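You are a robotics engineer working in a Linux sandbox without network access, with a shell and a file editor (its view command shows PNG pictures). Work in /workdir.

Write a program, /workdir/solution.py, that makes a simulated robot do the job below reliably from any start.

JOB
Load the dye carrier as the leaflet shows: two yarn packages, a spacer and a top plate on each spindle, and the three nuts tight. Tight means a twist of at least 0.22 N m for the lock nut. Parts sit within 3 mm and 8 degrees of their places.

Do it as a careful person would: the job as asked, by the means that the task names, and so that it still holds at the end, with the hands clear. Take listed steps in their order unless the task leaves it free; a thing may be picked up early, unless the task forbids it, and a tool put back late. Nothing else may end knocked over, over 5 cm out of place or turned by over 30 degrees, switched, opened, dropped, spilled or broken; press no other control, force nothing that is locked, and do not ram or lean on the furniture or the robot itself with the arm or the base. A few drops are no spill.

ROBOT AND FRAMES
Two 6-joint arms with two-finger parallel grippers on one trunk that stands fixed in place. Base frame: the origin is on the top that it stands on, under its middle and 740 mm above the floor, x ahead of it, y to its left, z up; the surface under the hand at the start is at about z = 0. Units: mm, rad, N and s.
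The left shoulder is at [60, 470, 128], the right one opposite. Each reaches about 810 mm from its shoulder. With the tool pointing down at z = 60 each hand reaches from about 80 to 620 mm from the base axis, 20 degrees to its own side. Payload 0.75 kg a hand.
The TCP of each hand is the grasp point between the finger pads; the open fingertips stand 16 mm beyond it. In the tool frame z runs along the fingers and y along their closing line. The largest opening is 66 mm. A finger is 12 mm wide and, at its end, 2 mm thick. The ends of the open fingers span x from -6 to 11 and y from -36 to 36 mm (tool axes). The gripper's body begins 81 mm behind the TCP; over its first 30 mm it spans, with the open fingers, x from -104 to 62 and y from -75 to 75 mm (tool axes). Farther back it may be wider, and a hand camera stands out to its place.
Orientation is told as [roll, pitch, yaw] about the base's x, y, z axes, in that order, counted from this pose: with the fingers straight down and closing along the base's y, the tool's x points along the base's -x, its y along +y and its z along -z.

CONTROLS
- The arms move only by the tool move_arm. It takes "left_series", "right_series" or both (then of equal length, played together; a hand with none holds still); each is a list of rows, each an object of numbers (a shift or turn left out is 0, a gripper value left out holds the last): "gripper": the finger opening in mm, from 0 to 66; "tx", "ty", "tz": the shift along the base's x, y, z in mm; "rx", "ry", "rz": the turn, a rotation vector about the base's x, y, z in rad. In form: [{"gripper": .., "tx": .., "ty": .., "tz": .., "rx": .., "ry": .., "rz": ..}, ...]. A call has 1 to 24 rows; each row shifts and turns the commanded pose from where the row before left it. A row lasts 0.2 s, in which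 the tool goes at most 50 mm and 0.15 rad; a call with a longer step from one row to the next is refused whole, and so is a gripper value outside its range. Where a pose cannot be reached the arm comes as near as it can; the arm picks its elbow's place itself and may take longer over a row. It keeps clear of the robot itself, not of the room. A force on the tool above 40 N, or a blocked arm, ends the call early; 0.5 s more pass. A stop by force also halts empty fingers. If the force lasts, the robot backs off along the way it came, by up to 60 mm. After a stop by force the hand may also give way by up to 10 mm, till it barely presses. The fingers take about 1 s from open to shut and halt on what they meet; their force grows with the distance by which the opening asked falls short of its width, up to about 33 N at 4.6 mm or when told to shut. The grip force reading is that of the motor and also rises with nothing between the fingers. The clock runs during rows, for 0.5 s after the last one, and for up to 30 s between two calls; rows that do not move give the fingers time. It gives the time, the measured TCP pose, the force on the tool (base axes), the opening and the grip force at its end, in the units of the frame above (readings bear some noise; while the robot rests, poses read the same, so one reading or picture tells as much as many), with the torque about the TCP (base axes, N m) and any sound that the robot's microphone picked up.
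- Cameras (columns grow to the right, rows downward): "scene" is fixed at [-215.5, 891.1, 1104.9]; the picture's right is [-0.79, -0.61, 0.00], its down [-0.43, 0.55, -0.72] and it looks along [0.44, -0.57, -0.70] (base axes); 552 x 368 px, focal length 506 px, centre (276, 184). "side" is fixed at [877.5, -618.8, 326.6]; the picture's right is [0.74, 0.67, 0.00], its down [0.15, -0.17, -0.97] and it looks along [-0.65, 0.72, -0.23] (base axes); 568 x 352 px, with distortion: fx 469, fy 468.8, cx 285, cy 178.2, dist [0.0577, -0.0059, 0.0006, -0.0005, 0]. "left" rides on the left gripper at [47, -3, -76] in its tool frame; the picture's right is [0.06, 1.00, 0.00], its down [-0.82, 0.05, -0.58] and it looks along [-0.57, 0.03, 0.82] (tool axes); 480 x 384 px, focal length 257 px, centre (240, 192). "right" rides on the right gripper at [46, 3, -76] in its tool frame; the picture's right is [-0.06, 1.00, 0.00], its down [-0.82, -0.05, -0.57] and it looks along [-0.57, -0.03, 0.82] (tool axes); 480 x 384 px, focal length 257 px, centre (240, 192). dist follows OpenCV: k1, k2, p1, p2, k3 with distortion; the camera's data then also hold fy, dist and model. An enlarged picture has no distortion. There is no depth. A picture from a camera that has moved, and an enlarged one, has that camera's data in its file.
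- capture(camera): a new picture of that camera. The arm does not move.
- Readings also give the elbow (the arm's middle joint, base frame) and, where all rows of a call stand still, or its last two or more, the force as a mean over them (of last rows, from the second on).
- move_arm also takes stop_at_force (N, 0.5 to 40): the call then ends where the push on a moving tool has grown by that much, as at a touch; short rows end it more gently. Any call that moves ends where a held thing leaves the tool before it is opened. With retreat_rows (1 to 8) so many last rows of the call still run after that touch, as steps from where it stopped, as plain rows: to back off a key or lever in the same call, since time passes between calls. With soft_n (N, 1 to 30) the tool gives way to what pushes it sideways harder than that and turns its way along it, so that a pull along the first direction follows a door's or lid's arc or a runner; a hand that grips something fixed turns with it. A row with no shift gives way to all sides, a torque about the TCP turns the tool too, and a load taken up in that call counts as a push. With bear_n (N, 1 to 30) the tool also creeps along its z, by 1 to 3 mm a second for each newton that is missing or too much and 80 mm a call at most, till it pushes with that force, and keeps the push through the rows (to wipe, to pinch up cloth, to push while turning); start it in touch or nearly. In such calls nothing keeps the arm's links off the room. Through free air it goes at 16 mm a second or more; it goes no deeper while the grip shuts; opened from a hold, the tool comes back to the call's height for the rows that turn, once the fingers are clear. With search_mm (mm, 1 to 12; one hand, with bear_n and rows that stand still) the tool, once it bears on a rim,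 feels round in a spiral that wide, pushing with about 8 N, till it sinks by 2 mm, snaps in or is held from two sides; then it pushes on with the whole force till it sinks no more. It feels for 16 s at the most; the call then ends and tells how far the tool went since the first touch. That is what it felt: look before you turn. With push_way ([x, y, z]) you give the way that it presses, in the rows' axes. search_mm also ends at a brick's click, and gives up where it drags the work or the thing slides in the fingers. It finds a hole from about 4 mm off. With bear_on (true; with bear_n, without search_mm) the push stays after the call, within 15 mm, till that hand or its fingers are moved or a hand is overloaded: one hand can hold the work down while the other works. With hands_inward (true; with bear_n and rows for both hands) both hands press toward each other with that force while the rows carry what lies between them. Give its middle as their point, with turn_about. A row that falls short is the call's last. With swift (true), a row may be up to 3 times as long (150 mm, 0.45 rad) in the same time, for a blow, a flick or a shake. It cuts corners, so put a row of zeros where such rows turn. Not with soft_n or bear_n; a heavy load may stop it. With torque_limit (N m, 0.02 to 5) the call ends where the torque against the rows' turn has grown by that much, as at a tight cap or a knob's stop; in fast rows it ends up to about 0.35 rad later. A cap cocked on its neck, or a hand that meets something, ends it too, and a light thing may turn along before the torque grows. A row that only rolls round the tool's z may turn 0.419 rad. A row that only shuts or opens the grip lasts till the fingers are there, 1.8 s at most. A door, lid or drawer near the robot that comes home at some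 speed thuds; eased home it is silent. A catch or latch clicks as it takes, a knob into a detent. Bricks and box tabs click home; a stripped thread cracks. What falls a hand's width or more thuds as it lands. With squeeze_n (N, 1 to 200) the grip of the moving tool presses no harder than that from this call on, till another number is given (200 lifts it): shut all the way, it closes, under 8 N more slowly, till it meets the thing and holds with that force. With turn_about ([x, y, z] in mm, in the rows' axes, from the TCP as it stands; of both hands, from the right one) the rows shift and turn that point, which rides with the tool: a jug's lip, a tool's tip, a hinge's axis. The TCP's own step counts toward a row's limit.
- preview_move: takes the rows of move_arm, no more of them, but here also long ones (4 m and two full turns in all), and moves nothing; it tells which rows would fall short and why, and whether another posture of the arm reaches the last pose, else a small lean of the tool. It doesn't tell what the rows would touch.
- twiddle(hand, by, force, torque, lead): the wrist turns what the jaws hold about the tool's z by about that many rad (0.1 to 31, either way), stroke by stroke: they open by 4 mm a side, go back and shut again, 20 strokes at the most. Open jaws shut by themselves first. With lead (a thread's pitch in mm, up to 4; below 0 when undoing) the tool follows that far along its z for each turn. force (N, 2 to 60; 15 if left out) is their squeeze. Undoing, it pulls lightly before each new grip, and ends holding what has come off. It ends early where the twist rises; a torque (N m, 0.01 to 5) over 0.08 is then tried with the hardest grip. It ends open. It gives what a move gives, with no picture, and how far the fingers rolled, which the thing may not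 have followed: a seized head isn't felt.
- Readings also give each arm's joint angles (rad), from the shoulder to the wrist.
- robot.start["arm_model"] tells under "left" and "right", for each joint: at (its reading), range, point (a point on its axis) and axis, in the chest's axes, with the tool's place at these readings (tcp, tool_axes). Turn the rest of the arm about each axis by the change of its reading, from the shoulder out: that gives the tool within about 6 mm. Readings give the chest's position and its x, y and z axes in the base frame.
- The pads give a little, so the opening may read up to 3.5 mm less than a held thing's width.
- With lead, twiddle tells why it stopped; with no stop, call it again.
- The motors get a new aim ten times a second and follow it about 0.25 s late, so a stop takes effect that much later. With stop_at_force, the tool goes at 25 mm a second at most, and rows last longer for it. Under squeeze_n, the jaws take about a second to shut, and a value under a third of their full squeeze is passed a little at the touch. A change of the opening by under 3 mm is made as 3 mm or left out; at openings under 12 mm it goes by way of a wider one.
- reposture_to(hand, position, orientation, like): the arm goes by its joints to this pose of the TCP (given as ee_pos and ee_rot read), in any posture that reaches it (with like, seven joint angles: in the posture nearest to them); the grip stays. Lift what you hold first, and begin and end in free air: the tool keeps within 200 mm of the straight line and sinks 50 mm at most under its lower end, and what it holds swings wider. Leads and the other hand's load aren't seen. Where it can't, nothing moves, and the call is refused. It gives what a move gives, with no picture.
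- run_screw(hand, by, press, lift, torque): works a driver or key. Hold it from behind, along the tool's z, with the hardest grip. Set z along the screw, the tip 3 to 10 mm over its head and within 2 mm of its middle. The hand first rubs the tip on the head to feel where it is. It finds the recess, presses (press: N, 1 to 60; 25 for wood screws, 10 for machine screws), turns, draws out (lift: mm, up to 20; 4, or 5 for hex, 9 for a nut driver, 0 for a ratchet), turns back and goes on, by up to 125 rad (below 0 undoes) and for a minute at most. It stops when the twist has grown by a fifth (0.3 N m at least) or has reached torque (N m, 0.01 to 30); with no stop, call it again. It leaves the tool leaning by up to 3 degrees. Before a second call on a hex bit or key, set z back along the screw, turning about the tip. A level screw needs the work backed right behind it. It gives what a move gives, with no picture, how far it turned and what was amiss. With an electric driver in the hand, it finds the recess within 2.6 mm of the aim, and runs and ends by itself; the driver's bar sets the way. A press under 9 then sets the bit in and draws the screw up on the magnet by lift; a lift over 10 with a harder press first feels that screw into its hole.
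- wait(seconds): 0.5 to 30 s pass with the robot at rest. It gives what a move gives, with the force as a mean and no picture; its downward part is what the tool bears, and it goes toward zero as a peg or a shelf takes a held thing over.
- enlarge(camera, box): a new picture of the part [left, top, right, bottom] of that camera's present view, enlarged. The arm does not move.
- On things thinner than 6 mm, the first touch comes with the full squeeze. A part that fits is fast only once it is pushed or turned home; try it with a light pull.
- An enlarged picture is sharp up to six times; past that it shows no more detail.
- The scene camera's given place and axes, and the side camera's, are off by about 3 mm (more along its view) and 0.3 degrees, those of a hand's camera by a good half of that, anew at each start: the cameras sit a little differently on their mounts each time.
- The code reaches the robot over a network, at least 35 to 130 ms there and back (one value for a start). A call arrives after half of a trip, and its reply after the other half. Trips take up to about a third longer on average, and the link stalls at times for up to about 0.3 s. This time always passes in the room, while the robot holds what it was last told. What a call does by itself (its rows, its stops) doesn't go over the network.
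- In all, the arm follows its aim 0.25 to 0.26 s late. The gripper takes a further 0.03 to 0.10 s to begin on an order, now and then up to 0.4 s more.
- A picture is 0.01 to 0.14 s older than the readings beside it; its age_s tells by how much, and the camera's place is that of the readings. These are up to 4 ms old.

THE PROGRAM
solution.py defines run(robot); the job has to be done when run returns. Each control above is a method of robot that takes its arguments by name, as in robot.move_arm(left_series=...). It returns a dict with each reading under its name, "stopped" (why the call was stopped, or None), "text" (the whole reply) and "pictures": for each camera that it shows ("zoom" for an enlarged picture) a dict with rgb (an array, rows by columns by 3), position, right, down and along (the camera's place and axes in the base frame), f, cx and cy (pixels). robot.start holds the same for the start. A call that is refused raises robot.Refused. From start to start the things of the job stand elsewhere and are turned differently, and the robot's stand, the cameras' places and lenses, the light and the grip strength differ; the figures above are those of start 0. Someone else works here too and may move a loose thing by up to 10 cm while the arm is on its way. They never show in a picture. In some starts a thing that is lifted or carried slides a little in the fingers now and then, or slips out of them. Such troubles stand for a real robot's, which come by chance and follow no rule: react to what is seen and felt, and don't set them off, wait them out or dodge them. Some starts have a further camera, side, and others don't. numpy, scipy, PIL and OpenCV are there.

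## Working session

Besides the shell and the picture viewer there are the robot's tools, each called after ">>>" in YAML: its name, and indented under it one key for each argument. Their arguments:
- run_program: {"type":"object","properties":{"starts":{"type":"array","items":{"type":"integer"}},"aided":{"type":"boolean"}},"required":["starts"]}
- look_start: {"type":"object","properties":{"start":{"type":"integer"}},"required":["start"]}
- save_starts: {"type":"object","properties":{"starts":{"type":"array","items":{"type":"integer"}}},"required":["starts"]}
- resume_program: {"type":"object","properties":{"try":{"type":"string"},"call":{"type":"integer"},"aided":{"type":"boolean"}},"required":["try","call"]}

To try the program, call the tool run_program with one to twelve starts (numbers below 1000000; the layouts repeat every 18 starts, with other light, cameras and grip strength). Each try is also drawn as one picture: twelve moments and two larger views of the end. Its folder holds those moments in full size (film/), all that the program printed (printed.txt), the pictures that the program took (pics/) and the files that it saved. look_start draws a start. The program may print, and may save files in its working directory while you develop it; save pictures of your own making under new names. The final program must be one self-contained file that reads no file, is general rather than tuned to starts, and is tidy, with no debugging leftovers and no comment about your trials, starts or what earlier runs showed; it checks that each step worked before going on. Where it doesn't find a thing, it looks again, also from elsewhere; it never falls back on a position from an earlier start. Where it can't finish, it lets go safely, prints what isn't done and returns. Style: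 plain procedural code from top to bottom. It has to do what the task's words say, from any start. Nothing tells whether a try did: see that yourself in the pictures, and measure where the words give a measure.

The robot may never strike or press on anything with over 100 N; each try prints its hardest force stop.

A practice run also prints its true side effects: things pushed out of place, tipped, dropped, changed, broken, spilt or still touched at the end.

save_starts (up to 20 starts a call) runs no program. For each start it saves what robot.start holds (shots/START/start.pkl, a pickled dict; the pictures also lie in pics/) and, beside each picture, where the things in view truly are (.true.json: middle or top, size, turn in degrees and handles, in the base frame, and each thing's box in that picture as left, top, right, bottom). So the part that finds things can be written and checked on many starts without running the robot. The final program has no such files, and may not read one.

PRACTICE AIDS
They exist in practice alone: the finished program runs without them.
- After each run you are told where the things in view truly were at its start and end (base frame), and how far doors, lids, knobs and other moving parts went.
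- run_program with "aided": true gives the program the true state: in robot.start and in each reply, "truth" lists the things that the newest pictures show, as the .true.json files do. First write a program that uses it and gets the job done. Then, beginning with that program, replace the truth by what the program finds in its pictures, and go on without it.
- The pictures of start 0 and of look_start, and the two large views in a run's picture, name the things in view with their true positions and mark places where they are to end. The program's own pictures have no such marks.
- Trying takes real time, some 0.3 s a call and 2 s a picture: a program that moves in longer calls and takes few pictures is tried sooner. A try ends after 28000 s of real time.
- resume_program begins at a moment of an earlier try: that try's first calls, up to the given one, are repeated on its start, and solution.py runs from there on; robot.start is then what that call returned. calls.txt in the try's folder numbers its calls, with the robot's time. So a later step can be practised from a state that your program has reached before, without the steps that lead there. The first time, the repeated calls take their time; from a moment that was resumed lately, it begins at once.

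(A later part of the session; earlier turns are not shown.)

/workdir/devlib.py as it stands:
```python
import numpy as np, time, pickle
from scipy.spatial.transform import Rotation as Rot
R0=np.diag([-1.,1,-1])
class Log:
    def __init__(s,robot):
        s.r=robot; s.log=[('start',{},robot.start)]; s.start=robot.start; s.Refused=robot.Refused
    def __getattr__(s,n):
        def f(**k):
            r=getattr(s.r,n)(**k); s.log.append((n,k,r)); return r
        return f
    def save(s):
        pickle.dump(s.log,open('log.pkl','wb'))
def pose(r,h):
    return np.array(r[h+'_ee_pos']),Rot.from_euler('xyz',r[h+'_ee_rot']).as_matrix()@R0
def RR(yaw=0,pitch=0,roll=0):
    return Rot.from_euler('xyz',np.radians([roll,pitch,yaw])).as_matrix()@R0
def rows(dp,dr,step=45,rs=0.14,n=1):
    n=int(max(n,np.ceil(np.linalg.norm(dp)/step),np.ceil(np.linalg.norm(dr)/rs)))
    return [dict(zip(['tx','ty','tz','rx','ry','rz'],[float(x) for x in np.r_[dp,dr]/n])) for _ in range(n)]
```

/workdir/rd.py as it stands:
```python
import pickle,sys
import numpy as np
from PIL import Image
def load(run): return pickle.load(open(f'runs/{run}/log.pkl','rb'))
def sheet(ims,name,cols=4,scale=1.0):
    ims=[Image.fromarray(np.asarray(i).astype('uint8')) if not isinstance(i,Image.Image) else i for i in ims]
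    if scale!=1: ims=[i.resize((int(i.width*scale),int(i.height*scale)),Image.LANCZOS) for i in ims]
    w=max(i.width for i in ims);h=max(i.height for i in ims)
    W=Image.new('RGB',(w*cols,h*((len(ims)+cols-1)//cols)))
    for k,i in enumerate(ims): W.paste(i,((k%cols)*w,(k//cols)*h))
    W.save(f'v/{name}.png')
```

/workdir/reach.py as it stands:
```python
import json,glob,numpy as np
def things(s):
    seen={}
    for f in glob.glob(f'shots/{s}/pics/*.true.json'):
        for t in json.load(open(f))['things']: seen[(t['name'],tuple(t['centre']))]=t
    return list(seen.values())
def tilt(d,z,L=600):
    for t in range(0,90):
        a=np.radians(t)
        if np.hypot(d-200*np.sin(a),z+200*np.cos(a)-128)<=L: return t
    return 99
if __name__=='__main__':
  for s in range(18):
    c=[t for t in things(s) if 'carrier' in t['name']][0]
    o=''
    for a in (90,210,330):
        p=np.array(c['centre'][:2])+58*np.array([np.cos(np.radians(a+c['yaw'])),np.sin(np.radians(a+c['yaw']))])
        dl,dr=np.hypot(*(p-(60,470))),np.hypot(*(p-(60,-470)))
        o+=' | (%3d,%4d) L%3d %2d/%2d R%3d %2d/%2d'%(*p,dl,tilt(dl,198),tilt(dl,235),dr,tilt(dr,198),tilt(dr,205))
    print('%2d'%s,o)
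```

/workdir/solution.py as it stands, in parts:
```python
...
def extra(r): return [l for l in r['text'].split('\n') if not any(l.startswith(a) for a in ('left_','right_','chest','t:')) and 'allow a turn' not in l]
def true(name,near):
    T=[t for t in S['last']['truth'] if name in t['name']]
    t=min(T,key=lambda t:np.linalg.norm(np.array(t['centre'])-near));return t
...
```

```bash
cd /workdir; sed -i 's/^SG=-1/SG=1/' solution.py; sed -i "s/^def true(name,near):/def true(name,near):\n    if 'pictures' not in S['last'] or not S['last']['pictures']: call('capture',camera='scene')/" solution.py; grep -n "def true" -A4 solution.py; cat runs/007_start6/printed.txt | tail -30; python3 -c "
from rd import *
L=load('007_start6')
for n,k,r in L[:14]: print(n,list(r.get('pictures',{}) or {}),len(r.get('truth',[])), r.get('t'))
print(L[3][2]['text'])
"
```

```text
91:def true(name,near):
92-    if 'pictures' not in S['last'] or not S['last']['pictures']: call('capture',camera='scene')
93-    T=[t for t in S['last']['truth'] if name in t['name']]
94-    t=min(T,key=lambda t:np.linalg.norm(np.array(t['centre'])-near));return t
95-def tt(name,near):
go left [250. 330. 260.] err [-2.9  1.5  3.9] [-0.1 -0.1 -0.1] [3.0, -2.6, 2.1]
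rep 2.0 s [ 47.7 -18.2 113.7   1.4  54.6  -2.8] [ 4.6 26.3 -2.7 -3.1  5.1  8.9] []
rep 0.8 s [ 47.7 -18.2 113.7   1.4  54.6  -2.8] [ 4.6 24.3  0.3 -1.1  3.1  6.9] []
rep 0.8 s [ 47.7 -16.5 113.7   1.4  54.6  -2.8] [ 2.6 -2.7  0.3 -1.1  3.1  4.9] []
rep 0.8 s [ 47.7 -18.2 113.7   1.4  54.6  -2.8] [ 0.6 24.3  2.3 -0.1  0.1 -0.1] []
rep 1.4 s [57.1  6.2 87.  -1.2 56.8  2.4] [-4.8  1.4 17.7  5.4  0.8 -1.8] []
rep 1.9 s [57.1  6.2 87.  -1.2 56.8 88.3] [-0.8  4.4 12.7 -1.6  0.8 -5.8] []
rep 1.8 s [ 57.1   6.2  87.   -1.2  56.8 174.3] [-0.8  4.4 12.7  0.4  2.8 -6.8] []
rep 3.0 s [57.1  6.2 87.  -1.2 56.8  2.4] [-0.8  6.4 10.7  0.4 -1.2  5.2] []
rep 1.9 s [ 57.1   6.2  87.   -1.2  56.8 -83.5] [ 1.2  6.4  8.7 -2.6  2.8  6.2] []
rep 1.8 s [  57.1    6.2   87.    -1.2   56.8 -158. ] [1.2 6.4 8.7 4.4 2.8 2.2] []
rep 2.8 s [57.1  6.2 87.  -1.2 56.8  2.4] [ 1.2  6.4  6.7 -1.6  4.8  0.2] []
rep 1.4 s [48.4  0.6 94.7  0.  84.7 48.3] [ 4.  31.7 -1.9 -0.5 -3.8 -2. ] []
rep 0.8 s [48.4  0.6 94.7  0.  84.7 48.3] [ 4.  31.7 -1.9 -0.5 -1.8 -0. ] []
rep 1.6 s [48.4  0.6 94.7  0.  84.7 -9. ] [ 1.  27.7  3.1 -0.5 -1.8  7. ] []
rep 2.0 s [ 48.4   0.6  94.7   0.   84.7 -98.9] [ 1.  27.7  5.1 -0.5 -1.8  6. ] []
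rep 4.4 s [  48.4    0.6   94.7    0.    84.7 -188.9] [   1.    26.7    5.1    1.5   -0.8 6278. ] []
rep 2.4 s [48.4  0.6 94.7  0.  84.7 48.3] [ 1.  26.7  5.1  1.5 -0.8 10. ] []
start ['scene', 'right', 'left', 'side'] 16 0.0
move_arm [] 16 2.1
reposture_to [] 16 4.1
reposture_to [] 16 4.9
reposture_to [] 16 5.7
reposture_to [] 16 6.5
reposture_to [] 16 7.9
reposture_to [] 16 9.8
reposture_to [] 16 11.6
reposture_to [] 16 14.6
reposture_to [] 16 16.5
reposture_to [] 16 18.3
reposture_to [] 16 21.1
reposture_to [] 16 22.5
t: 4.9
left_ee_pos: [248.1, 341.5, 267.8]
left_ee_rot: [0.061, 0.038, 0.052]
left_ft_force: [2.9, -2.5, 2.0]
left_ft_torque: [-0.11, -0.03, -0.01]
left_gripper_width: 66.0
left_grip_force: 0.0
left_joint angles: [0.62, -0.38, 0.0, 1.824, -0.024, 1.766, 0.667]
left_elbow: [14.0, 503.1, 429.0]
right_ee_pos: [300.3, -197.8, 220.7]
right_ee_rot: [0.003, -0.496, 0.869]
right_ft_force: [2.0, 3.4, 0.6]
right_ft_torque: [-0.1, 0.07, -0.01]
right_gripper_width: 66.0
right_grip_force: 0.0
right_joint angles: [0.838, -0.293, 0.0, 1.984, 0.023, 0.956, -0.042]
right_elbow: [39.8, -492.0, 432.1]
chest position: [-0.1, 0.0, 127.8]
chest axes: [[1.0, 0.0, 0.0], [0.0, 1.0, 0.0], [0.0, 0.0, 1.0]]
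```

```bash
cd /workdir; python3 -c "
from rd import *
L=load('006_start6')
for n,k,r in L[:60]:
    T=[t for t in r.get('truth',[]) if 'nut' in t['name']]
    print(n,list(r.get('pictures',{}) or {}),len(r.get('truth',[])), r.get('t'),'left_ee_pos' in r,[t['centre'] for t in T])
"
```

```text
start ['scene', 'right', 'left', 'side'] 16 0.0 True [[253.0, -80.0, 13.0], [280.0, -231.0, 13.0], [204.0, -355.0, 8.0]]
move_arm [] 16 2.3 True [[253.0, -80.0, 13.0], [280.0, -231.0, 13.0], [204.0, -355.0, 8.0]]
move_arm [] 16 5.4 True [[253.0, -80.0, 13.0], [280.0, -231.0, 13.0], [204.0, -355.0, 8.0]]
move_arm [] 16 7.5 True [[253.0, -80.0, 13.0], [280.0, -231.0, 13.0], [204.0, -355.0, 8.0]]
move_arm [] 16 8.7 True [[253.0, -80.0, 13.0], [280.0, -231.0, 13.0], [204.0, -355.0, 8.0]]
move_arm [] 16 10.3 True [[253.0, -80.0, 13.0], [280.0, -231.0, 13.0], [204.0, -355.0, 8.0]]
move_arm [] 16 11.3 True [[253.0, -80.0, 13.0], [280.0, -231.0, 13.0], [204.0, -355.0, 8.0]]
capture ['left'] 16 None False [[253.0, -80.0, 13.0], [280.0, -231.0, 13.0], [204.0, -355.0, 8.0]]
move_arm [] 16 12.8 True [[254.0, -80.0, 13.0], [280.0, -231.0, 13.0], [204.0, -355.0, 8.0]]
capture ['left'] 16 None False [[254.0, -80.0, 13.0], [280.0, -231.0, 13.0], [204.0, -355.0, 8.0]]
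move_arm [] 16 14.3 True [[255.0, -80.0, 46.0], [280.0, -231.0, 13.0], [204.0, -355.0, 8.0]]
capture ['scene'] 16 None False [[255.0, -80.0, 46.0], [280.0, -231.0, 13.0], [204.0, -355.0, 8.0]]
move_arm [] 16 15.8 True [[246.0, -54.0, 143.0], [280.0, -231.0, 13.0], [204.0, -355.0, 8.0]]
move_arm [] 16 17.3 True [[245.0, 7.0, 219.0], [280.0, -231.0, 13.0], [204.0, -355.0, 8.0]]
move_arm [] 16 18.5 True [[268.0, 55.0, 209.0], [280.0, -231.0, 13.0], [204.0, -355.0, 8.0]]
capture ['scene'] 16 None False [[268.0, 55.0, 209.0], [280.0, -231.0, 13.0], [204.0, -355.0, 8.0]]
move_arm [] 16 19.6 True [[270.0, 58.0, 193.0], [280.0, -231.0, 13.0], [204.0, -355.0, 8.0]]
capture ['scene'] 16 None False [[270.0, 58.0, 193.0], [280.0, -231.0, 13.0], [204.0, -355.0, 8.0]]
move_arm [] 16 20.7 True [[265.0, 56.0, 191.0], [280.0, -231.0, 13.0], [204.0, -355.0, 8.0]]
capture ['scene'] 16 None False [[265.0, 56.0, 191.0], [280.0, -231.0, 13.0], [204.0, -355.0, 8.0]]
move_arm [] 16 21.8 True [[268.0, 57.0, 195.0], [280.0, -231.0, 13.0], [204.0, -355.0, 8.0]]
capture ['left'] 16 None False [[268.0, 57.0, 195.0], [280.0, -231.0, 13.0], [204.0, -355.0, 8.0]]
enlarge ['zoom'] 16 None False [[268.0, 57.0, 195.0], [280.0, -231.0, 13.0], [204.0, -355.0, 8.0]]
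move_arm [] 16 24.2 True [[267.0, 57.0, 176.0], [280.0, -231.0, 13.0], [204.0, -355.0, 8.0]]
capture ['scene'] 16 None False [[267.0, 57.0, 176.0], [280.0, -231.0, 13.0], [204.0, -355.0, 8.0]]
enlarge ['zoom'] 16 None False [[266.0, 58.0, 176.0], [280.0, -231.0, 13.0], [204.0, -355.0, 8.0]]
move_arm [] 16 41.9 True [[264.0, 56.0, 176.0], [280.0, -231.0, 13.0], [204.0, -355.0, 8.0]]
capture ['scene'] 16 None False [[264.0, 56.0, 176.0], [280.0, -231.0, 13.0], [204.0, -355.0, 8.0]]
enlarge ['zoom'] 16 None False [[264.0, 56.0, 176.0], [280.0, -231.0, 13.0], [204.0, -355.0, 8.0]]
twiddle [] 16 77.1 True [[264.0, 56.0, 176.0], [280.0, -231.0, 13.0], [204.0, -355.0, 8.0]]
capture ['scene'] 16 None False [[264.0, 56.0, 176.0], [280.0, -231.0, 13.0], [204.0, -355.0, 8.0]]
enlarge ['zoom'] 16 None False [[264.0, 56.0, 176.0], [280.0, -231.0, 13.0], [204.0, -355.0, 8.0]]
twiddle [] 16 108.1 True [[264.0, 56.0, 174.0], [280.0, -231.0, 13.0], [204.0, -355.0, 8.0]]
capture ['scene'] 16 None False [[264.0, 56.0, 174.0], [280.0, -231.0, 13.0], [204.0, -355.0, 8.0]]
enlarge ['zoom'] 16 None False [[264.0, 56.0, 174.0], [280.0, -231.0, 13.0], [204.0, -355.0, 8.0]]
twiddle [] 16 168.9 True [[262.0, 58.0, 172.0], [280.0, -231.0, 13.0], [204.0, -355.0, 8.0]]
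capture ['scene'] 16 None False [[262.0, 58.0, 172.0], [280.0, -231.0, 13.0], [204.0, -355.0, 8.0]]
enlarge ['zoom'] 16 None False [[262.0, 58.0, 172.0], [280.0, -231.0, 13.0], [204.0, -355.0, 8.0]]
twiddle [] 16 230.4 True [[262.0, 58.0, 169.0], [280.0, -231.0, 13.0], [204.0, -355.0, 8.0]]
capture ['scene'] 16 None False [[262.0, 58.0, 169.0], [280.0, -231.0, 13.0], [204.0, -355.0, 8.0]]
enlarge ['zoom'] 16 None False [[262.0, 58.0, 169.0], [280.0, -231.0, 13.0], [204.0, -355.0, 8.0]]
twiddle [] 16 298.2 True [[261.0, 59.0, 167.0], [280.0, -231.0, 13.0], [204.0, -355.0, 8.0]]
capture ['scene'] 16 None False [[261.0, 59.0, 167.0], [280.0, -231.0, 13.0], [204.0, -355.0, 8.0]]
enlarge ['zoom'] 16 None False [[261.0, 59.0, 167.0], [280.0, -231.0, 13.0], [204.0, -355.0, 8.0]]
capture ['scene'] 16 None False [[261.0, 59.0, 167.0], [280.0, -231.0, 13.0], [204.0, -355.0, 8.0]]
```

```bash
cd /workdir; sed -i "/if 'pictures' not in S/d" solution.py; grep -n "def true" -A3 solution.py
```

```text
91:def true(name,near):
92-    T=[t for t in S['last']['truth'] if name in t['name']]
93-    t=min(T,key=lambda t:np.linalg.norm(np.array(t['centre'])-near));return t
94-def tt(name,near):
```

>>> run_program:
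  starts: [6]
  aided: true

```text
start 6: the program ran to its end; ended at 61 s after 37 calls; force stops 0; side effects: none; picture: runs/008_start6/film.png
truly, at the start (base frame, mm): dye carrier middle [319.0, 83.0, 90.0], turned -3.0 degrees; cotton package middle [401.0, 420.0, 35.0], turned -93.0 degrees; spacer middle [335.0, -80.0, 10.0], turned -90.0 degrees; polyester package middle [281.0, 427.0, 27.0], turned -93.0 degrees; top plate middle [417.0, -80.0, 12.0], turned -90.0 degrees; cotton package middle [241.0, 344.0, 35.0], turned 142.0 degrees; spacer middle [335.0, -160.0, 10.0], turned -90.0 degrees; polyester package middle [221.0, 246.0, 29.0], turned -99.0 degrees; top plate middle [417.0, -160.0, 12.0], turned -90.0 degrees; cotton package middle [425.0, 259.0, 35.0], turned -3.0 degrees; spacer middle [335.0, -240.0, 10.0], turned -90.0 degrees; polyester package middle [304.0, 236.0, 28.0], turned 96.0 degrees; top plate middle [417.0, -240.0, 12.0], turned -90.0 degrees; lock nut middle [253.0, -80.0, 13.0], turned -90.0 degrees; lock nut middle [280.0, -231.0, 13.0], turned 13.0 degrees; lock nut middle [204.0, -355.0, 8.0], turned 55.0 degrees
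truly, at the end (base frame, mm): dye carrier middle [346.0, 75.0, 90.0], turned 4.0 degrees; cotton package middle [401.0, 420.0, 35.0], turned -93.0 degrees; spacer middle [335.0, -80.0, 10.0], turned -90.0 degrees; polyester package middle [281.0, 427.0, 27.0], turned -93.0 degrees; top plate middle [417.0, -80.0, 12.0], turned -90.0 degrees; cotton package middle [241.0, 344.0, 35.0], turned 142.0 degrees; spacer middle [335.0, -160.0, 10.0], turned -90.0 degrees; polyester package middle [221.0, 246.0, 29.0], turned -99.0 degrees; top plate middle [417.0, -160.0, 12.0], turned -90.0 degrees; cotton package middle [425.0, 259.0, 35.0], turned -3.0 degrees; spacer middle [335.0, -240.0, 10.0], turned -90.0 degrees; polyester package middle [304.0, 236.0, 28.0], turned 96.0 degrees; top plate middle [417.0, -240.0, 12.0], turned -90.0 degrees; lock nut middle [253.0, -80.0, 13.0], turned -90.0 degrees; lock nut middle [398.0, 49.0, 175.0], turned 167.0 degrees; lock nut middle [204.0, -355.0, 8.0], turned 55.0 degrees
8 -0.2]
[366.0, 54.0, 188.0] 2
go right [364.3  47.8 206.8] err [ 0.2  0.7 -4.3] [-0.3  0.2 -0.2] [6.8, 10.9, 2.6] [-0.2 37.1  1.8  0.1  6.6 -0.2]
[367.0, 52.0, 190.0] 1
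go right [364.8  47.8 203.5] err [-1.   0.7 -0.9] [ 0.3  0.  -0.2] [6.0, 10.8, 2.9] [-0.2 34.6  8.6  0.4  0.3 -0.2]
([367.0, 52.0, 190.0], 26.0, 0)
go right [363.7  48.5 185.6] err [-0.1 -0.6  3.5] [ 0.3 -0.3  0.2] [5.2, 10.3, 4.5] [-0.2 29.4 11.7  0.4 -2.1 -2.4]
([367.0, 51.0, 176.0], 26.0, 0) ([319.0, 83.0, 90.0], -3.0, 0)
grip 19.4 41.5 0.0 [-1.9, -2.5, -1.6]
([367.0, 51.0, 176.0], 26.0, 0) ([319.0, 83.0, 90.0], -3.0, 0)
jgo2 21.9 [  2.4  -4.7 -12.8  -0.7   8.8   5.5]
grip 27.5 13.4 8.2 [0.1, -8.0, 3.9]
roll 1.60 28.9 1.588 lag [-22.7  10.2   2.9 -19.4  10.7 -13.9] Tz 0.01 [2.8, -8.2, 1.0] [379.3  37.6 197. ] [] None
    ([370.0, 54.0, 176.0], 31.0, 0) ([321.0, 84.0, 90.0], -2.0, 0)
roll 1.60 30.4 1.599 lag [-23.7  14.2   0.9 -16.4  12.7 -14.9] Tz -0.07 [-1.1, -12.5, -1.6] [379.4  37.8 195.2] [] None
    ([373.0, 57.0, 176.0], 21.0, 0) ([323.0, 86.0, 90.0], 1.0, 0)
roll 1.60 31.9 1.600 lag [  2.3  14.2   9.9   2.6   0.7 -14.9] Tz 0.01 [-0.4, 2.4, 3.5] [363.4  48.6 192.7] [] None
    ([383.0, 65.0, 176.0], -35.0, 0) ([329.0, 88.0, 90.0], 6.0, 0)
grip 33.8 41.0 0.1 [-8.0, -6.0, -3.8]
jgo2 38.2 [  -7.5 -267.2  513.9   -4.8 -269.6  -10.5]
grip 43.8 16.9 8.0 [0.6, -1.5, 6.6]
roll 1.60 46.0 1.595 lag [   9.4 -251.1  503.8    8.6 -244.4   -8.6] Tz -0.06 [-2.4, 1.2, 14.6] [381.7  58.5 198.4] [] None
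    ([393.0, 66.0, 176.0], -82.0, 0) ([337.0, 83.0, 90.0], 14.0, 0)
roll 1.60 47.4 1.590 lag [  -6.6 -253.1  500.8   -4.4 -251.4  -18.6] Tz 0.05 [-3.2, -8.8, 4.1] [393.1  53.1 201.2] [] None
    ([392.0, 66.0, 176.0], -117.0, 0) ([337.0, 83.0, 90.0], 14.0, 0)
roll 1.60 48.9 1.600 lag [  -8.6 -265.1  533.8   -5.4 -279.4  -18.6] Tz -0.01 [3.7, 2.8, 8.1] [394.9  53.3 198.8] [] None
    ([392.0, 66.0, 176.0], -119.0, 0) ([337.0, 83.0, 90.0], 14.0, 0)
grip 51.1 41.5 0.0 [-2.7, -5.3, -2.4]
jgo2 55.4 [ 4.5 19.8 -6.   5.3  7.1 -1.5]
grip 57.0 28.1 9.4 [-1.4, -1.5, 1.0]
roll 1.60 58.9 1.188 lag [   5.9 -131.5  315.3    7.8 -177.5    0. ] Tz -0.01 [3.0, 5.1, 1.9] [380.9  69.4 180.1] ['stopped in row 4 (right hand): the torque grew by the amount asked; the commanded pose is now the measured one'] stopped in row 4 (right hand): the torque grew by the amount asked; the commanded pose is now the measured one
    ([398.0, 49.0, 176.0], -179.0, 0) ([346.0, 75.0, 90.0], 4.0, 0)
grip 61.0 42.2 0.0 [-4.3, -4.2, -2.9]
```

```bash
cd /workdir; cat runs/008_start6/printed.txt | head -30; ls runs/008_start6/pics; python3 -c "
from rd import *
L=load('008_start6')
ims=[p['rgb'] for n,k,r in L[1:] for c,p in (r.get('pictures') or {}).items()]
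sheet(ims,'r8',cols=3)
"
```

```text
jgo left [250 330 260] err [-0.6  0.3  0.6] [-0.1 -0.3 -0.1] [ 1.2  9.5  5.6 -1.  -1.6 -0.2]
jgo right [ 276.9 -234.3  175. ] err [-1.4 -0.1  0.5] [ 0.2  0.3 -0.2] [ 0.4 10.9  4.6  2.9  1.9  1.5]
go right [ 276.9 -234.3   50. ] err [-0.1 -1.4  0.3] [-0.3 -0.1 -0.1] [1.3, 0.4, 2.1] [ 0.4  8.9  5.1 -4.9  5.5  8.9]
go right [ 276.9 -234.3   27. ] err [ 0.  -0.1 -1.4] [-0.4 -0.  -0.1] [1.0, 0.5, 2.3] [ 0.4 12.3  4.3 -4.9  5.7  8.9]
go right [ 276.9 -234.3   25. ] err [-0.3  0.  -0.3] [-0.3 -0.1  0.4] [0.2, 0.5, 2.4] [ 1.4 12.3  3.8 -8.   7.   8.5]
grip 9.0 28.6 33.1 [-0.3, 2.2, 3.7]
go right [ 276.9 -234.3  225. ] err [-0.2 -0.6 -1.5] [0.4 0.  0.1] [0.1, 0.5, -3.4] [-1.8  9.4  9.9 -3.   0.5  3.9]
([279.0, -231.0, 212.0], 13.0, 0)
jgo right [365.   47.3 225. ] err [-0.4  1.5 -7.2] [-0.8  0.1  0.5] [-0.2 18.   7.  -4.7  3.  -0.4]
[368.0, 52.0, 205.0] 1
go right [364.   48.1 212.9] err [ -1.    2.6 -12. ] [-0.8  1.2  0.1] [6.5, 11.4, 3.3] [-0.2 32.5  2.2  1.4  6.8 -0.2]
[366.0, 54.0, 188.0] 2
go right [364.3  47.8 206.8] err [ 0.2  0.7 -4.3] [-0.3  0.2 -0.2] [6.8, 10.9, 2.6] [-0.2 37.1  1.8  0.1  6.6 -0.2]
[367.0, 52.0, 190.0] 1
go right [364.8  47.8 203.5] err [-1.   0.7 -0.9] [ 0.3  0.  -0.2] [6.0, 10.8, 2.9] [-0.2 34.6  8.6  0.4  0.3 -0.2]
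([367.0, 52.0, 190.0], 26.0, 0)
go right [363.7  48.5 185.6] err [-0.1 -0.6  3.5] [ 0.3 -0.3  0.2] [5.2, 10.3, 4.5] [-0.2 29.4 11.7  0.4 -2.1 -2.4]
([367.0, 51.0, 176.0], 26.0, 0) ([319.0, 83.0, 90.0], -3.0, 0)
grip 19.4 41.5 0.0 [-1.9, -2.5, -1.6]
([367.0, 51.0, 176.0], 26.0, 0) ([319.0, 83.0, 90.0], -3.0, 0)
jgo2 21.9 [  2.4  -4.7 -12.8  -0.7   8.8   5.5]
grip 27.5 13.4 8.2 [0.1, -8.0, 3.9]
roll 1.60 28.9 1.588 lag [-22.7  10.2   2.9 -19.4  10.7 -13.9] Tz 0.01 [2.8, -8.2, 1.0] [379.3  37.6 197. ] [] None
    ([370.0, 54.0, 176.0], 31.0, 0) ([321.0, 84.0, 90.0], -2.0, 0)
roll 1.60 30.4 1.599 lag [-23.7  14.2   0.9 -16.4  12.7 -14.9] Tz -0.07 [-1.1, -12.5, -1.6] [379.4  37.8 195.2] [] None
    ([373.0, 57.0, 176.0], 21.0, 0) ([323.0, 86.0, 90.0], 1.0, 0)
roll 1.60 31.9 1.600 lag [  2.3  14.2   9.9   2.6   0.7 -14.9] Tz 0.01 [-0.4, 2.4, 3.5] [363.4  48.6 192.7] [] None
    ([383.0, 65.0, 176.0], -35.0, 0) ([329.0, 88.0, 90.0], 6.0, 0)
grip 33.8 41.0 0.1 [-8.0, -6.0, -3.8]
jgo2 38.2 [  -7.5 -267.2  513.9   -4.8 -269.6  -10.5]
000_left.json
000_left.png
000_right.json
000_right.png
000_scene.json
000_scene.png
000_side.json
000_side.png
005_right.json
005_right.png
008_right.json
008_right.png
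013_right.json
013_right.png
017_right.json
017_right.png
020_zoom.json
020_zoom.png
026_zoom.json
026_zoom.png
028_zoom.json
028_zoom.png
030_zoom.json
030_zoom.png
```

View /workdir/v/r8.png

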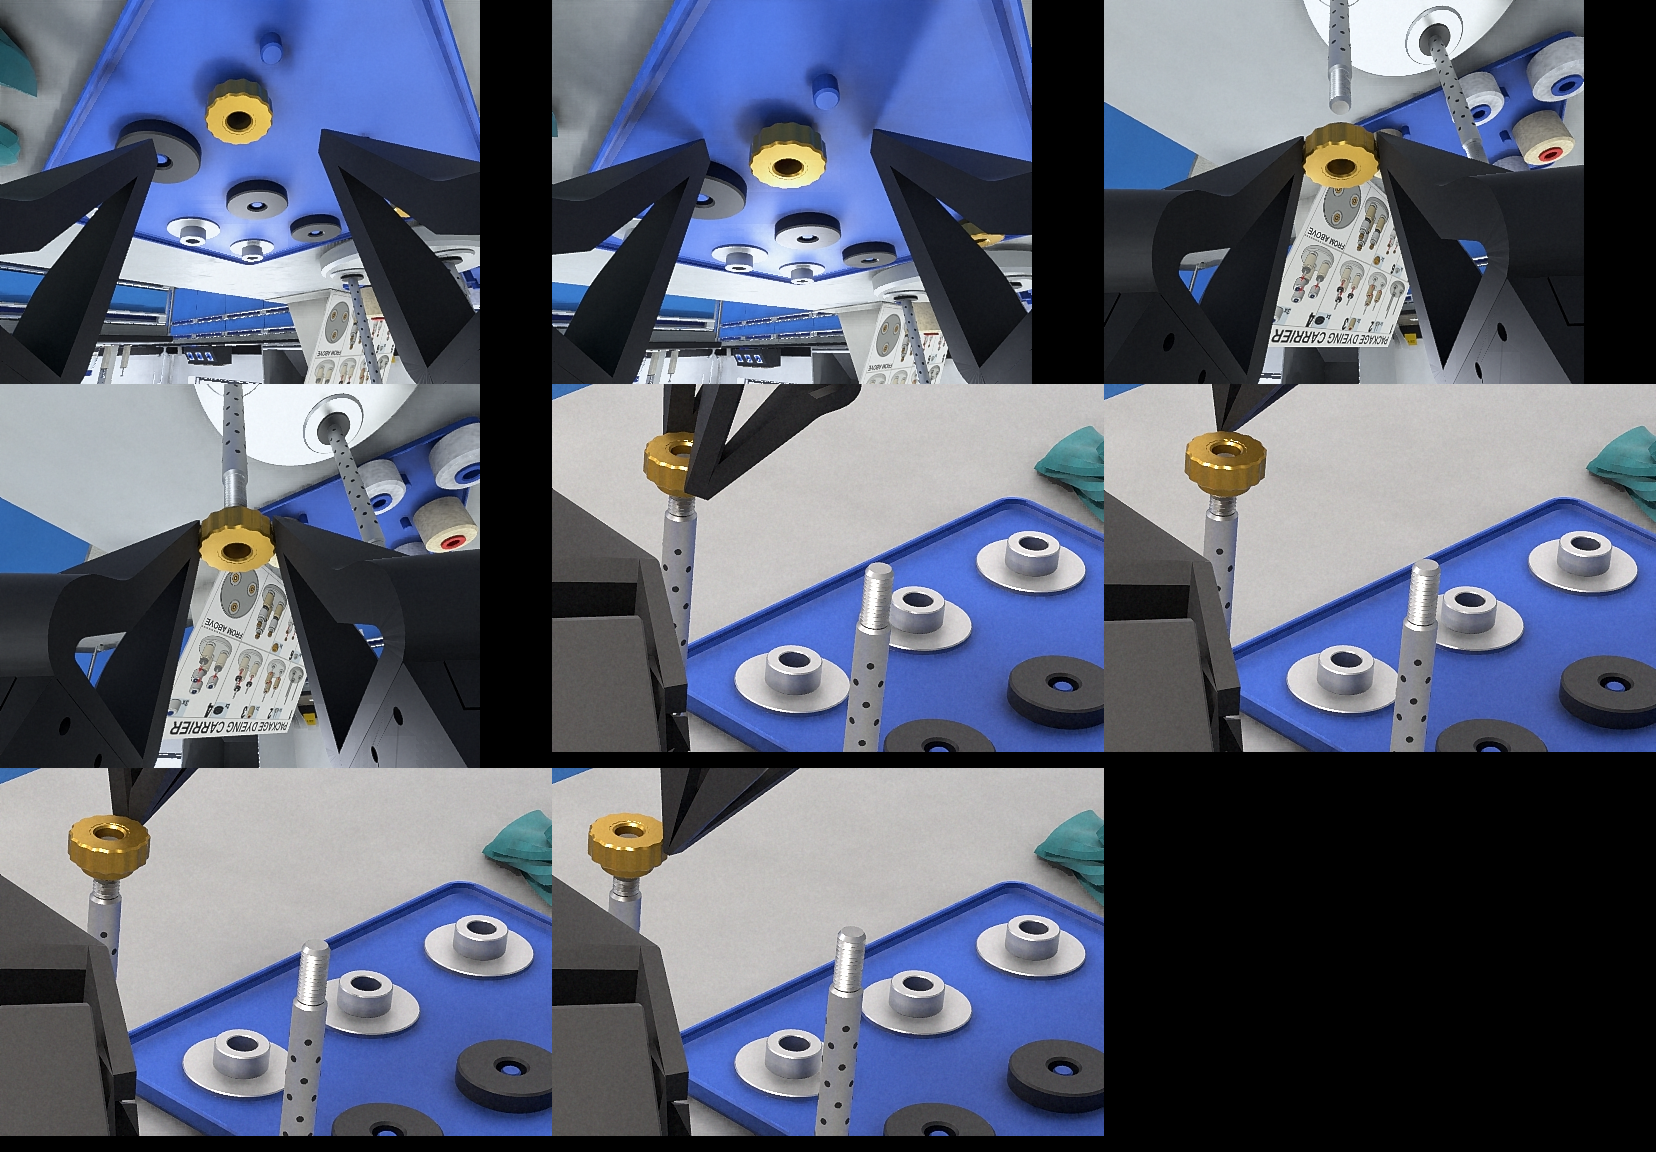

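```bash
cd /workdir; python3 reach.py; python3 - <<'E'
import pickle,json
s=pickle.load(open('shots/6/start.pkl','rb'))
print(json.dumps(s['arm_model'])[:2500])
for k in (0,3,9):
    s=pickle.load(open(f'shots/{k}/start.pkl','rb'));print(k,s['chest position'],s['arm_model']['left']['point'][1],s['left_ee_pos'],s['right_ee_pos'])
print({k:v for k,v in s['pictures']['left'].items() if k!='rgb'})
E
```

```text
 0  | (387,  54) L529  0/ 4 R617 23/23 | (294,  91) L444  0/ 0 R608 20/21 | (308,  -7) L538  1/ 7 R524  0/ 0
 1  | (381,  38) L537  1/ 7 R601 18/19 | (302, 100) L441  0/ 0 R620 23/24 | (288,   1) L521  0/ 2 R523  0/ 0
 2  | (359,  80) L491  0/ 0 R627 25/26 | (273, 132) L399  0/ 0 R639 28/29 | (272,  32) L486  0/ 0 R545  3/ 4
 3  | (385,  52) L530  0/ 5 R615 22/23 | (298, 100) L439  0/ 0 R618 23/24 | (299,   0) L527  0/ 4 R527  0/ 0
 4  | (331,  38) L509  0/ 0 R576 12/13 | (277, -46) L560  7/13 R476  0/ 0 | (378, -49) L609 20/25 R527  0/ 0
 5  | (469, -15) L634 27/32 R611 21/22 | (392,  49) L535  1/ 6 R616 22/23 | (374, -49) L607 20/25 R525  0/ 0
 6  | (322, 140) L420  0/ 0 R664 35/36 | (267,  56) L462  0/ 0 R566  9/10 | (367,  51) L519  0/ 2 R605 19/20
 7  | (345,-103) L640 29/33 R464  0/ 0 | (406, -23) L602 19/24 R565  9/10 | (306, -11) L540  2/ 7 R521  0/ 0
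 8  | (320,  -9) L545  3/ 9 R529  0/ 0 | (233,  41) L462  0/ 0 R539  2/ 3 | (232, -59) L556  6/12 R445  0/ 0
 9  | (466,   9) L614 22/26 R628 25/26 | (372,  45) L527  0/ 4 R602 19/19 | (388, -54) L618 23/27 R529  0/ 0
10  | (383,  45) L533  0/ 6 R607 20/21 | (296,  95) L442  0/ 0 R612 21/22 | (296,  -5) L530  0/ 5 R521  0/ 0
11  | (372,  58) L516  0/ 1 R613 21/22 | (285, 108) L426  0/ 0 R620 23/24 | (285,   7) L514  0/ 0 R528  0/ 0
12  | (192,  43) L446  0/ 0 R530  0/ 0 | (150, -47) L525  0/ 3 R432  0/ 0 | (250, -38) L543  3/ 8 R471  0/ 0
13  | (423,  63) L545  3/ 9 R645 30/31 | (335, 110) L453  0/ 0 R642 29/30 | (338,   9) L538  1/ 7 R554  6/ 7
14  | (292,  55) L475  0/ 0 R574 11/12 | (230, -23) L522  0/ 2 R477  0/ 0 | (329, -37) L574 11/16 R509  0/ 0
15  | (479, -17) L643 29/34 R617 22/23 | (394,  36) L547  4/ 9 R606 20/21 | (391, -64) L628 25/30 R523  0/ 0
16  | (303, -12) L540  2/ 7 R518  0/ 0 | (219,  42) L456  0/ 0 R536  1/ 2 | (214, -57) L549  4/10 R440  0/ 0
17  | (402, -13) L592 16/21 R571 10/11 | (316,  38) L501  0/ 0 R569 10/11 | (315, -61) L589 15/20 R481  0/ 0
{"left": {"at": [0.88366, 0.19757, 0.0, 1.15663, -0.00157, 1.79804, 0.88279], "range": [[-3.05433, 3.05433], [-1.81514, 1.22173], [0.0, 0.0], [0.03491, 3.10669], [-3.05433, 3.05433], [-1.8326, 2.19911], [-3.05433, 3.05433]], "point": [[60.0, 470.0, -48.0], [60.0, 470.0, 0.0], [60.0, 470.0, 0.0], [134.4, 379.3, 282.5], [258.3, 228.4, 325.5], [320.3, 152.9, 347.0], [319.7, 153.8, 242.3]], "axis": [[0.0, 0.0, -1.0], [0.773, 0.6344, 0.0], [0.0, 0.0, 0.0], [0.773, 0.6344, 0.0], [-0.6196, 0.7549, -0.215], [0.7728, 0.6347, 0.0015], [0.0055, -0.0091, 0.9999]], "slides": [false, false, false, false, false, false, false], "tcp": [319.2, 154.7, 147.3], "tool_axes": [[-1.0, -0.0004, 0.0047], [-0.0004, 1.0, 0.0091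], [-0.0047, 0.0091, -0.9999]]}, "right": {"at": [1.06046, 0.36582, 0.0, 0.92677, 0.00105, 1.86296, 1.05959], "range": [[-3.05433, 3.05433], [-1.81514, 1.22173], [0.0, 0.0], [0.03491, 3.10669], [-3.05433, 3.05433], [-1.8326, 2.19911], [-3.05433, 3.05433]], "point": [[60.0, -470.0, -48.0], [60.0, -470.0, 0.0], [60.0, -470.0, 0.0], [139.6, -327.9, 258.9], [233.5, -160.1, 313.8], [280.5, -76.2, 341.3], [279.7, -77.4, 236.5]], "axis": [[0.0, 0.0, 1.0], [-0.8725, 0.4885, 0.0], [0.0, 0.0, 0.0], [-0.8725, 0.4885, 0.0], [0.4698, 0.839, 0.2746], [-0.8727, 0.4883, 0.0011], [-0.0078, -0.0117, -0.9999]], "slides": [false, false, false, false, false, false, false], "tcp": [279.0, -78.5, 141.6], "tool_axes": [[-1.0, -0.0003, 0.007], [-0.0003, 0.9999, -0.0117], [-0.007, -0.0117, -0.9999]]}}
0 [-0.1, -0.0, 128.0] [60.0, 470.0, 0.0] [335.1, 116.1, 270.7] [317.1, -156.7, 226.5]
3 [0.1, 0.1, 127.9] [60.0, 470.0, 0.0] [321.8, 148.5, 226.6] [311.0, -169.3, 247.9]
9 [0.1, -0.0, 128.1] [60.0, 470.0, 0.0] [339.9, 100.9, 225.3] [365.2, -204.6, 227.5]
{'position': array([294.1,  97.4, 302.1]), 'right': array([-0.0607,  0.998 ,  0.0128]), 'down': array([0.821 , 0.0427, 0.5693]), 'along': array([ 0.5677,  0.0451, -0.822 ]), 'f': 257.0, 'cx': 240.0, 'cy': 192.0, 'age_s': 0.094}
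```

```bash
cd /workdir; cat a3.py | head -80; python3 -c "
from rd import *
L=load('005_start6')
for n,k,r in L[:200]:
    if n in('capture','enlarge'): print(n,k,end=' | ')
    else: print(n,r.get('t'),end=' | ')
"
```

```text
from rd import *
from kin import *
from devlib import pose
np.set_printoptions(suppress=True,linewidth=160,precision=1,sign=' ')
L=load('004_start6');AM=L[0][2]['arm_model']
for h in ('left','right'):
    p,R=pose(L[0][2],h);q0=np.array(L[0][2][h+'_joint angles'])
    for n,k,r in L[1:]:
        if n=='move_arm' and h+'_series' in k:
            for w in k[h+'_series']:
                p=p+[w.get(a,0) for a in ('tx','ty','tz')];R=rv([w.get(a,0) for a in ('rx','ry','rz')])@R
            if 'reach' in r['text']: break
            q=np.array(r[h+'_joint angles']);qc=ik(AM[h],q,p,R)
            print(h,'move',np.round((qc-q0)[J]*1000).astype(int),'\terr',((q-qc)[J]*1000),r[h+'_ft_force']);q0=qc
start 0.0 | move_arm 2.5 | move_arm 3.4 | move_arm 4.2 | move_arm 5.0 | move_arm 5.9 | move_arm 6.7 | move_arm 7.5 | move_arm 8.3 | move_arm 9.1 | move_arm 9.9 | move_arm 10.7 | move_arm 11.5 | move_arm 12.3 | move_arm 13.1 | move_arm 13.9 | move_arm 14.7 | move_arm 15.5 | move_arm 16.4 | move_arm 17.2 | move_arm 18.1 | move_arm 18.9 | move_arm 19.6 | move_arm 20.4 | move_arm 21.3 | move_arm 22.1 | move_arm 22.9 | move_arm 23.9 | move_arm 24.9 | move_arm 26.1 | move_arm 27.1 | move_arm 28.5 | move_arm 31.1 | move_arm 32.0 | move_arm 32.8 | move_arm 33.5 | move_arm 34.3 | move_arm 35.1 | move_arm 35.9 | move_arm 36.7 | move_arm 37.5 | move_arm 38.5 | move_arm 39.3 | move_arm 40.3 | move_arm 41.1 | move_arm 41.9 | move_arm 42.7 | move_arm 43.5 | move_arm 44.3 | move_arm 45.1 | move_arm 45.9 | move_arm 46.7 | move_arm 47.5 | move_arm 48.3 | move_arm 49.1 | move_arm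 49.9 | move_arm 50.7 | move_arm 51.5 | move_arm 52.6 | move_arm 53.8 | move_arm 54.8 | move_arm 55.6 | move_arm 57.0 | 
```

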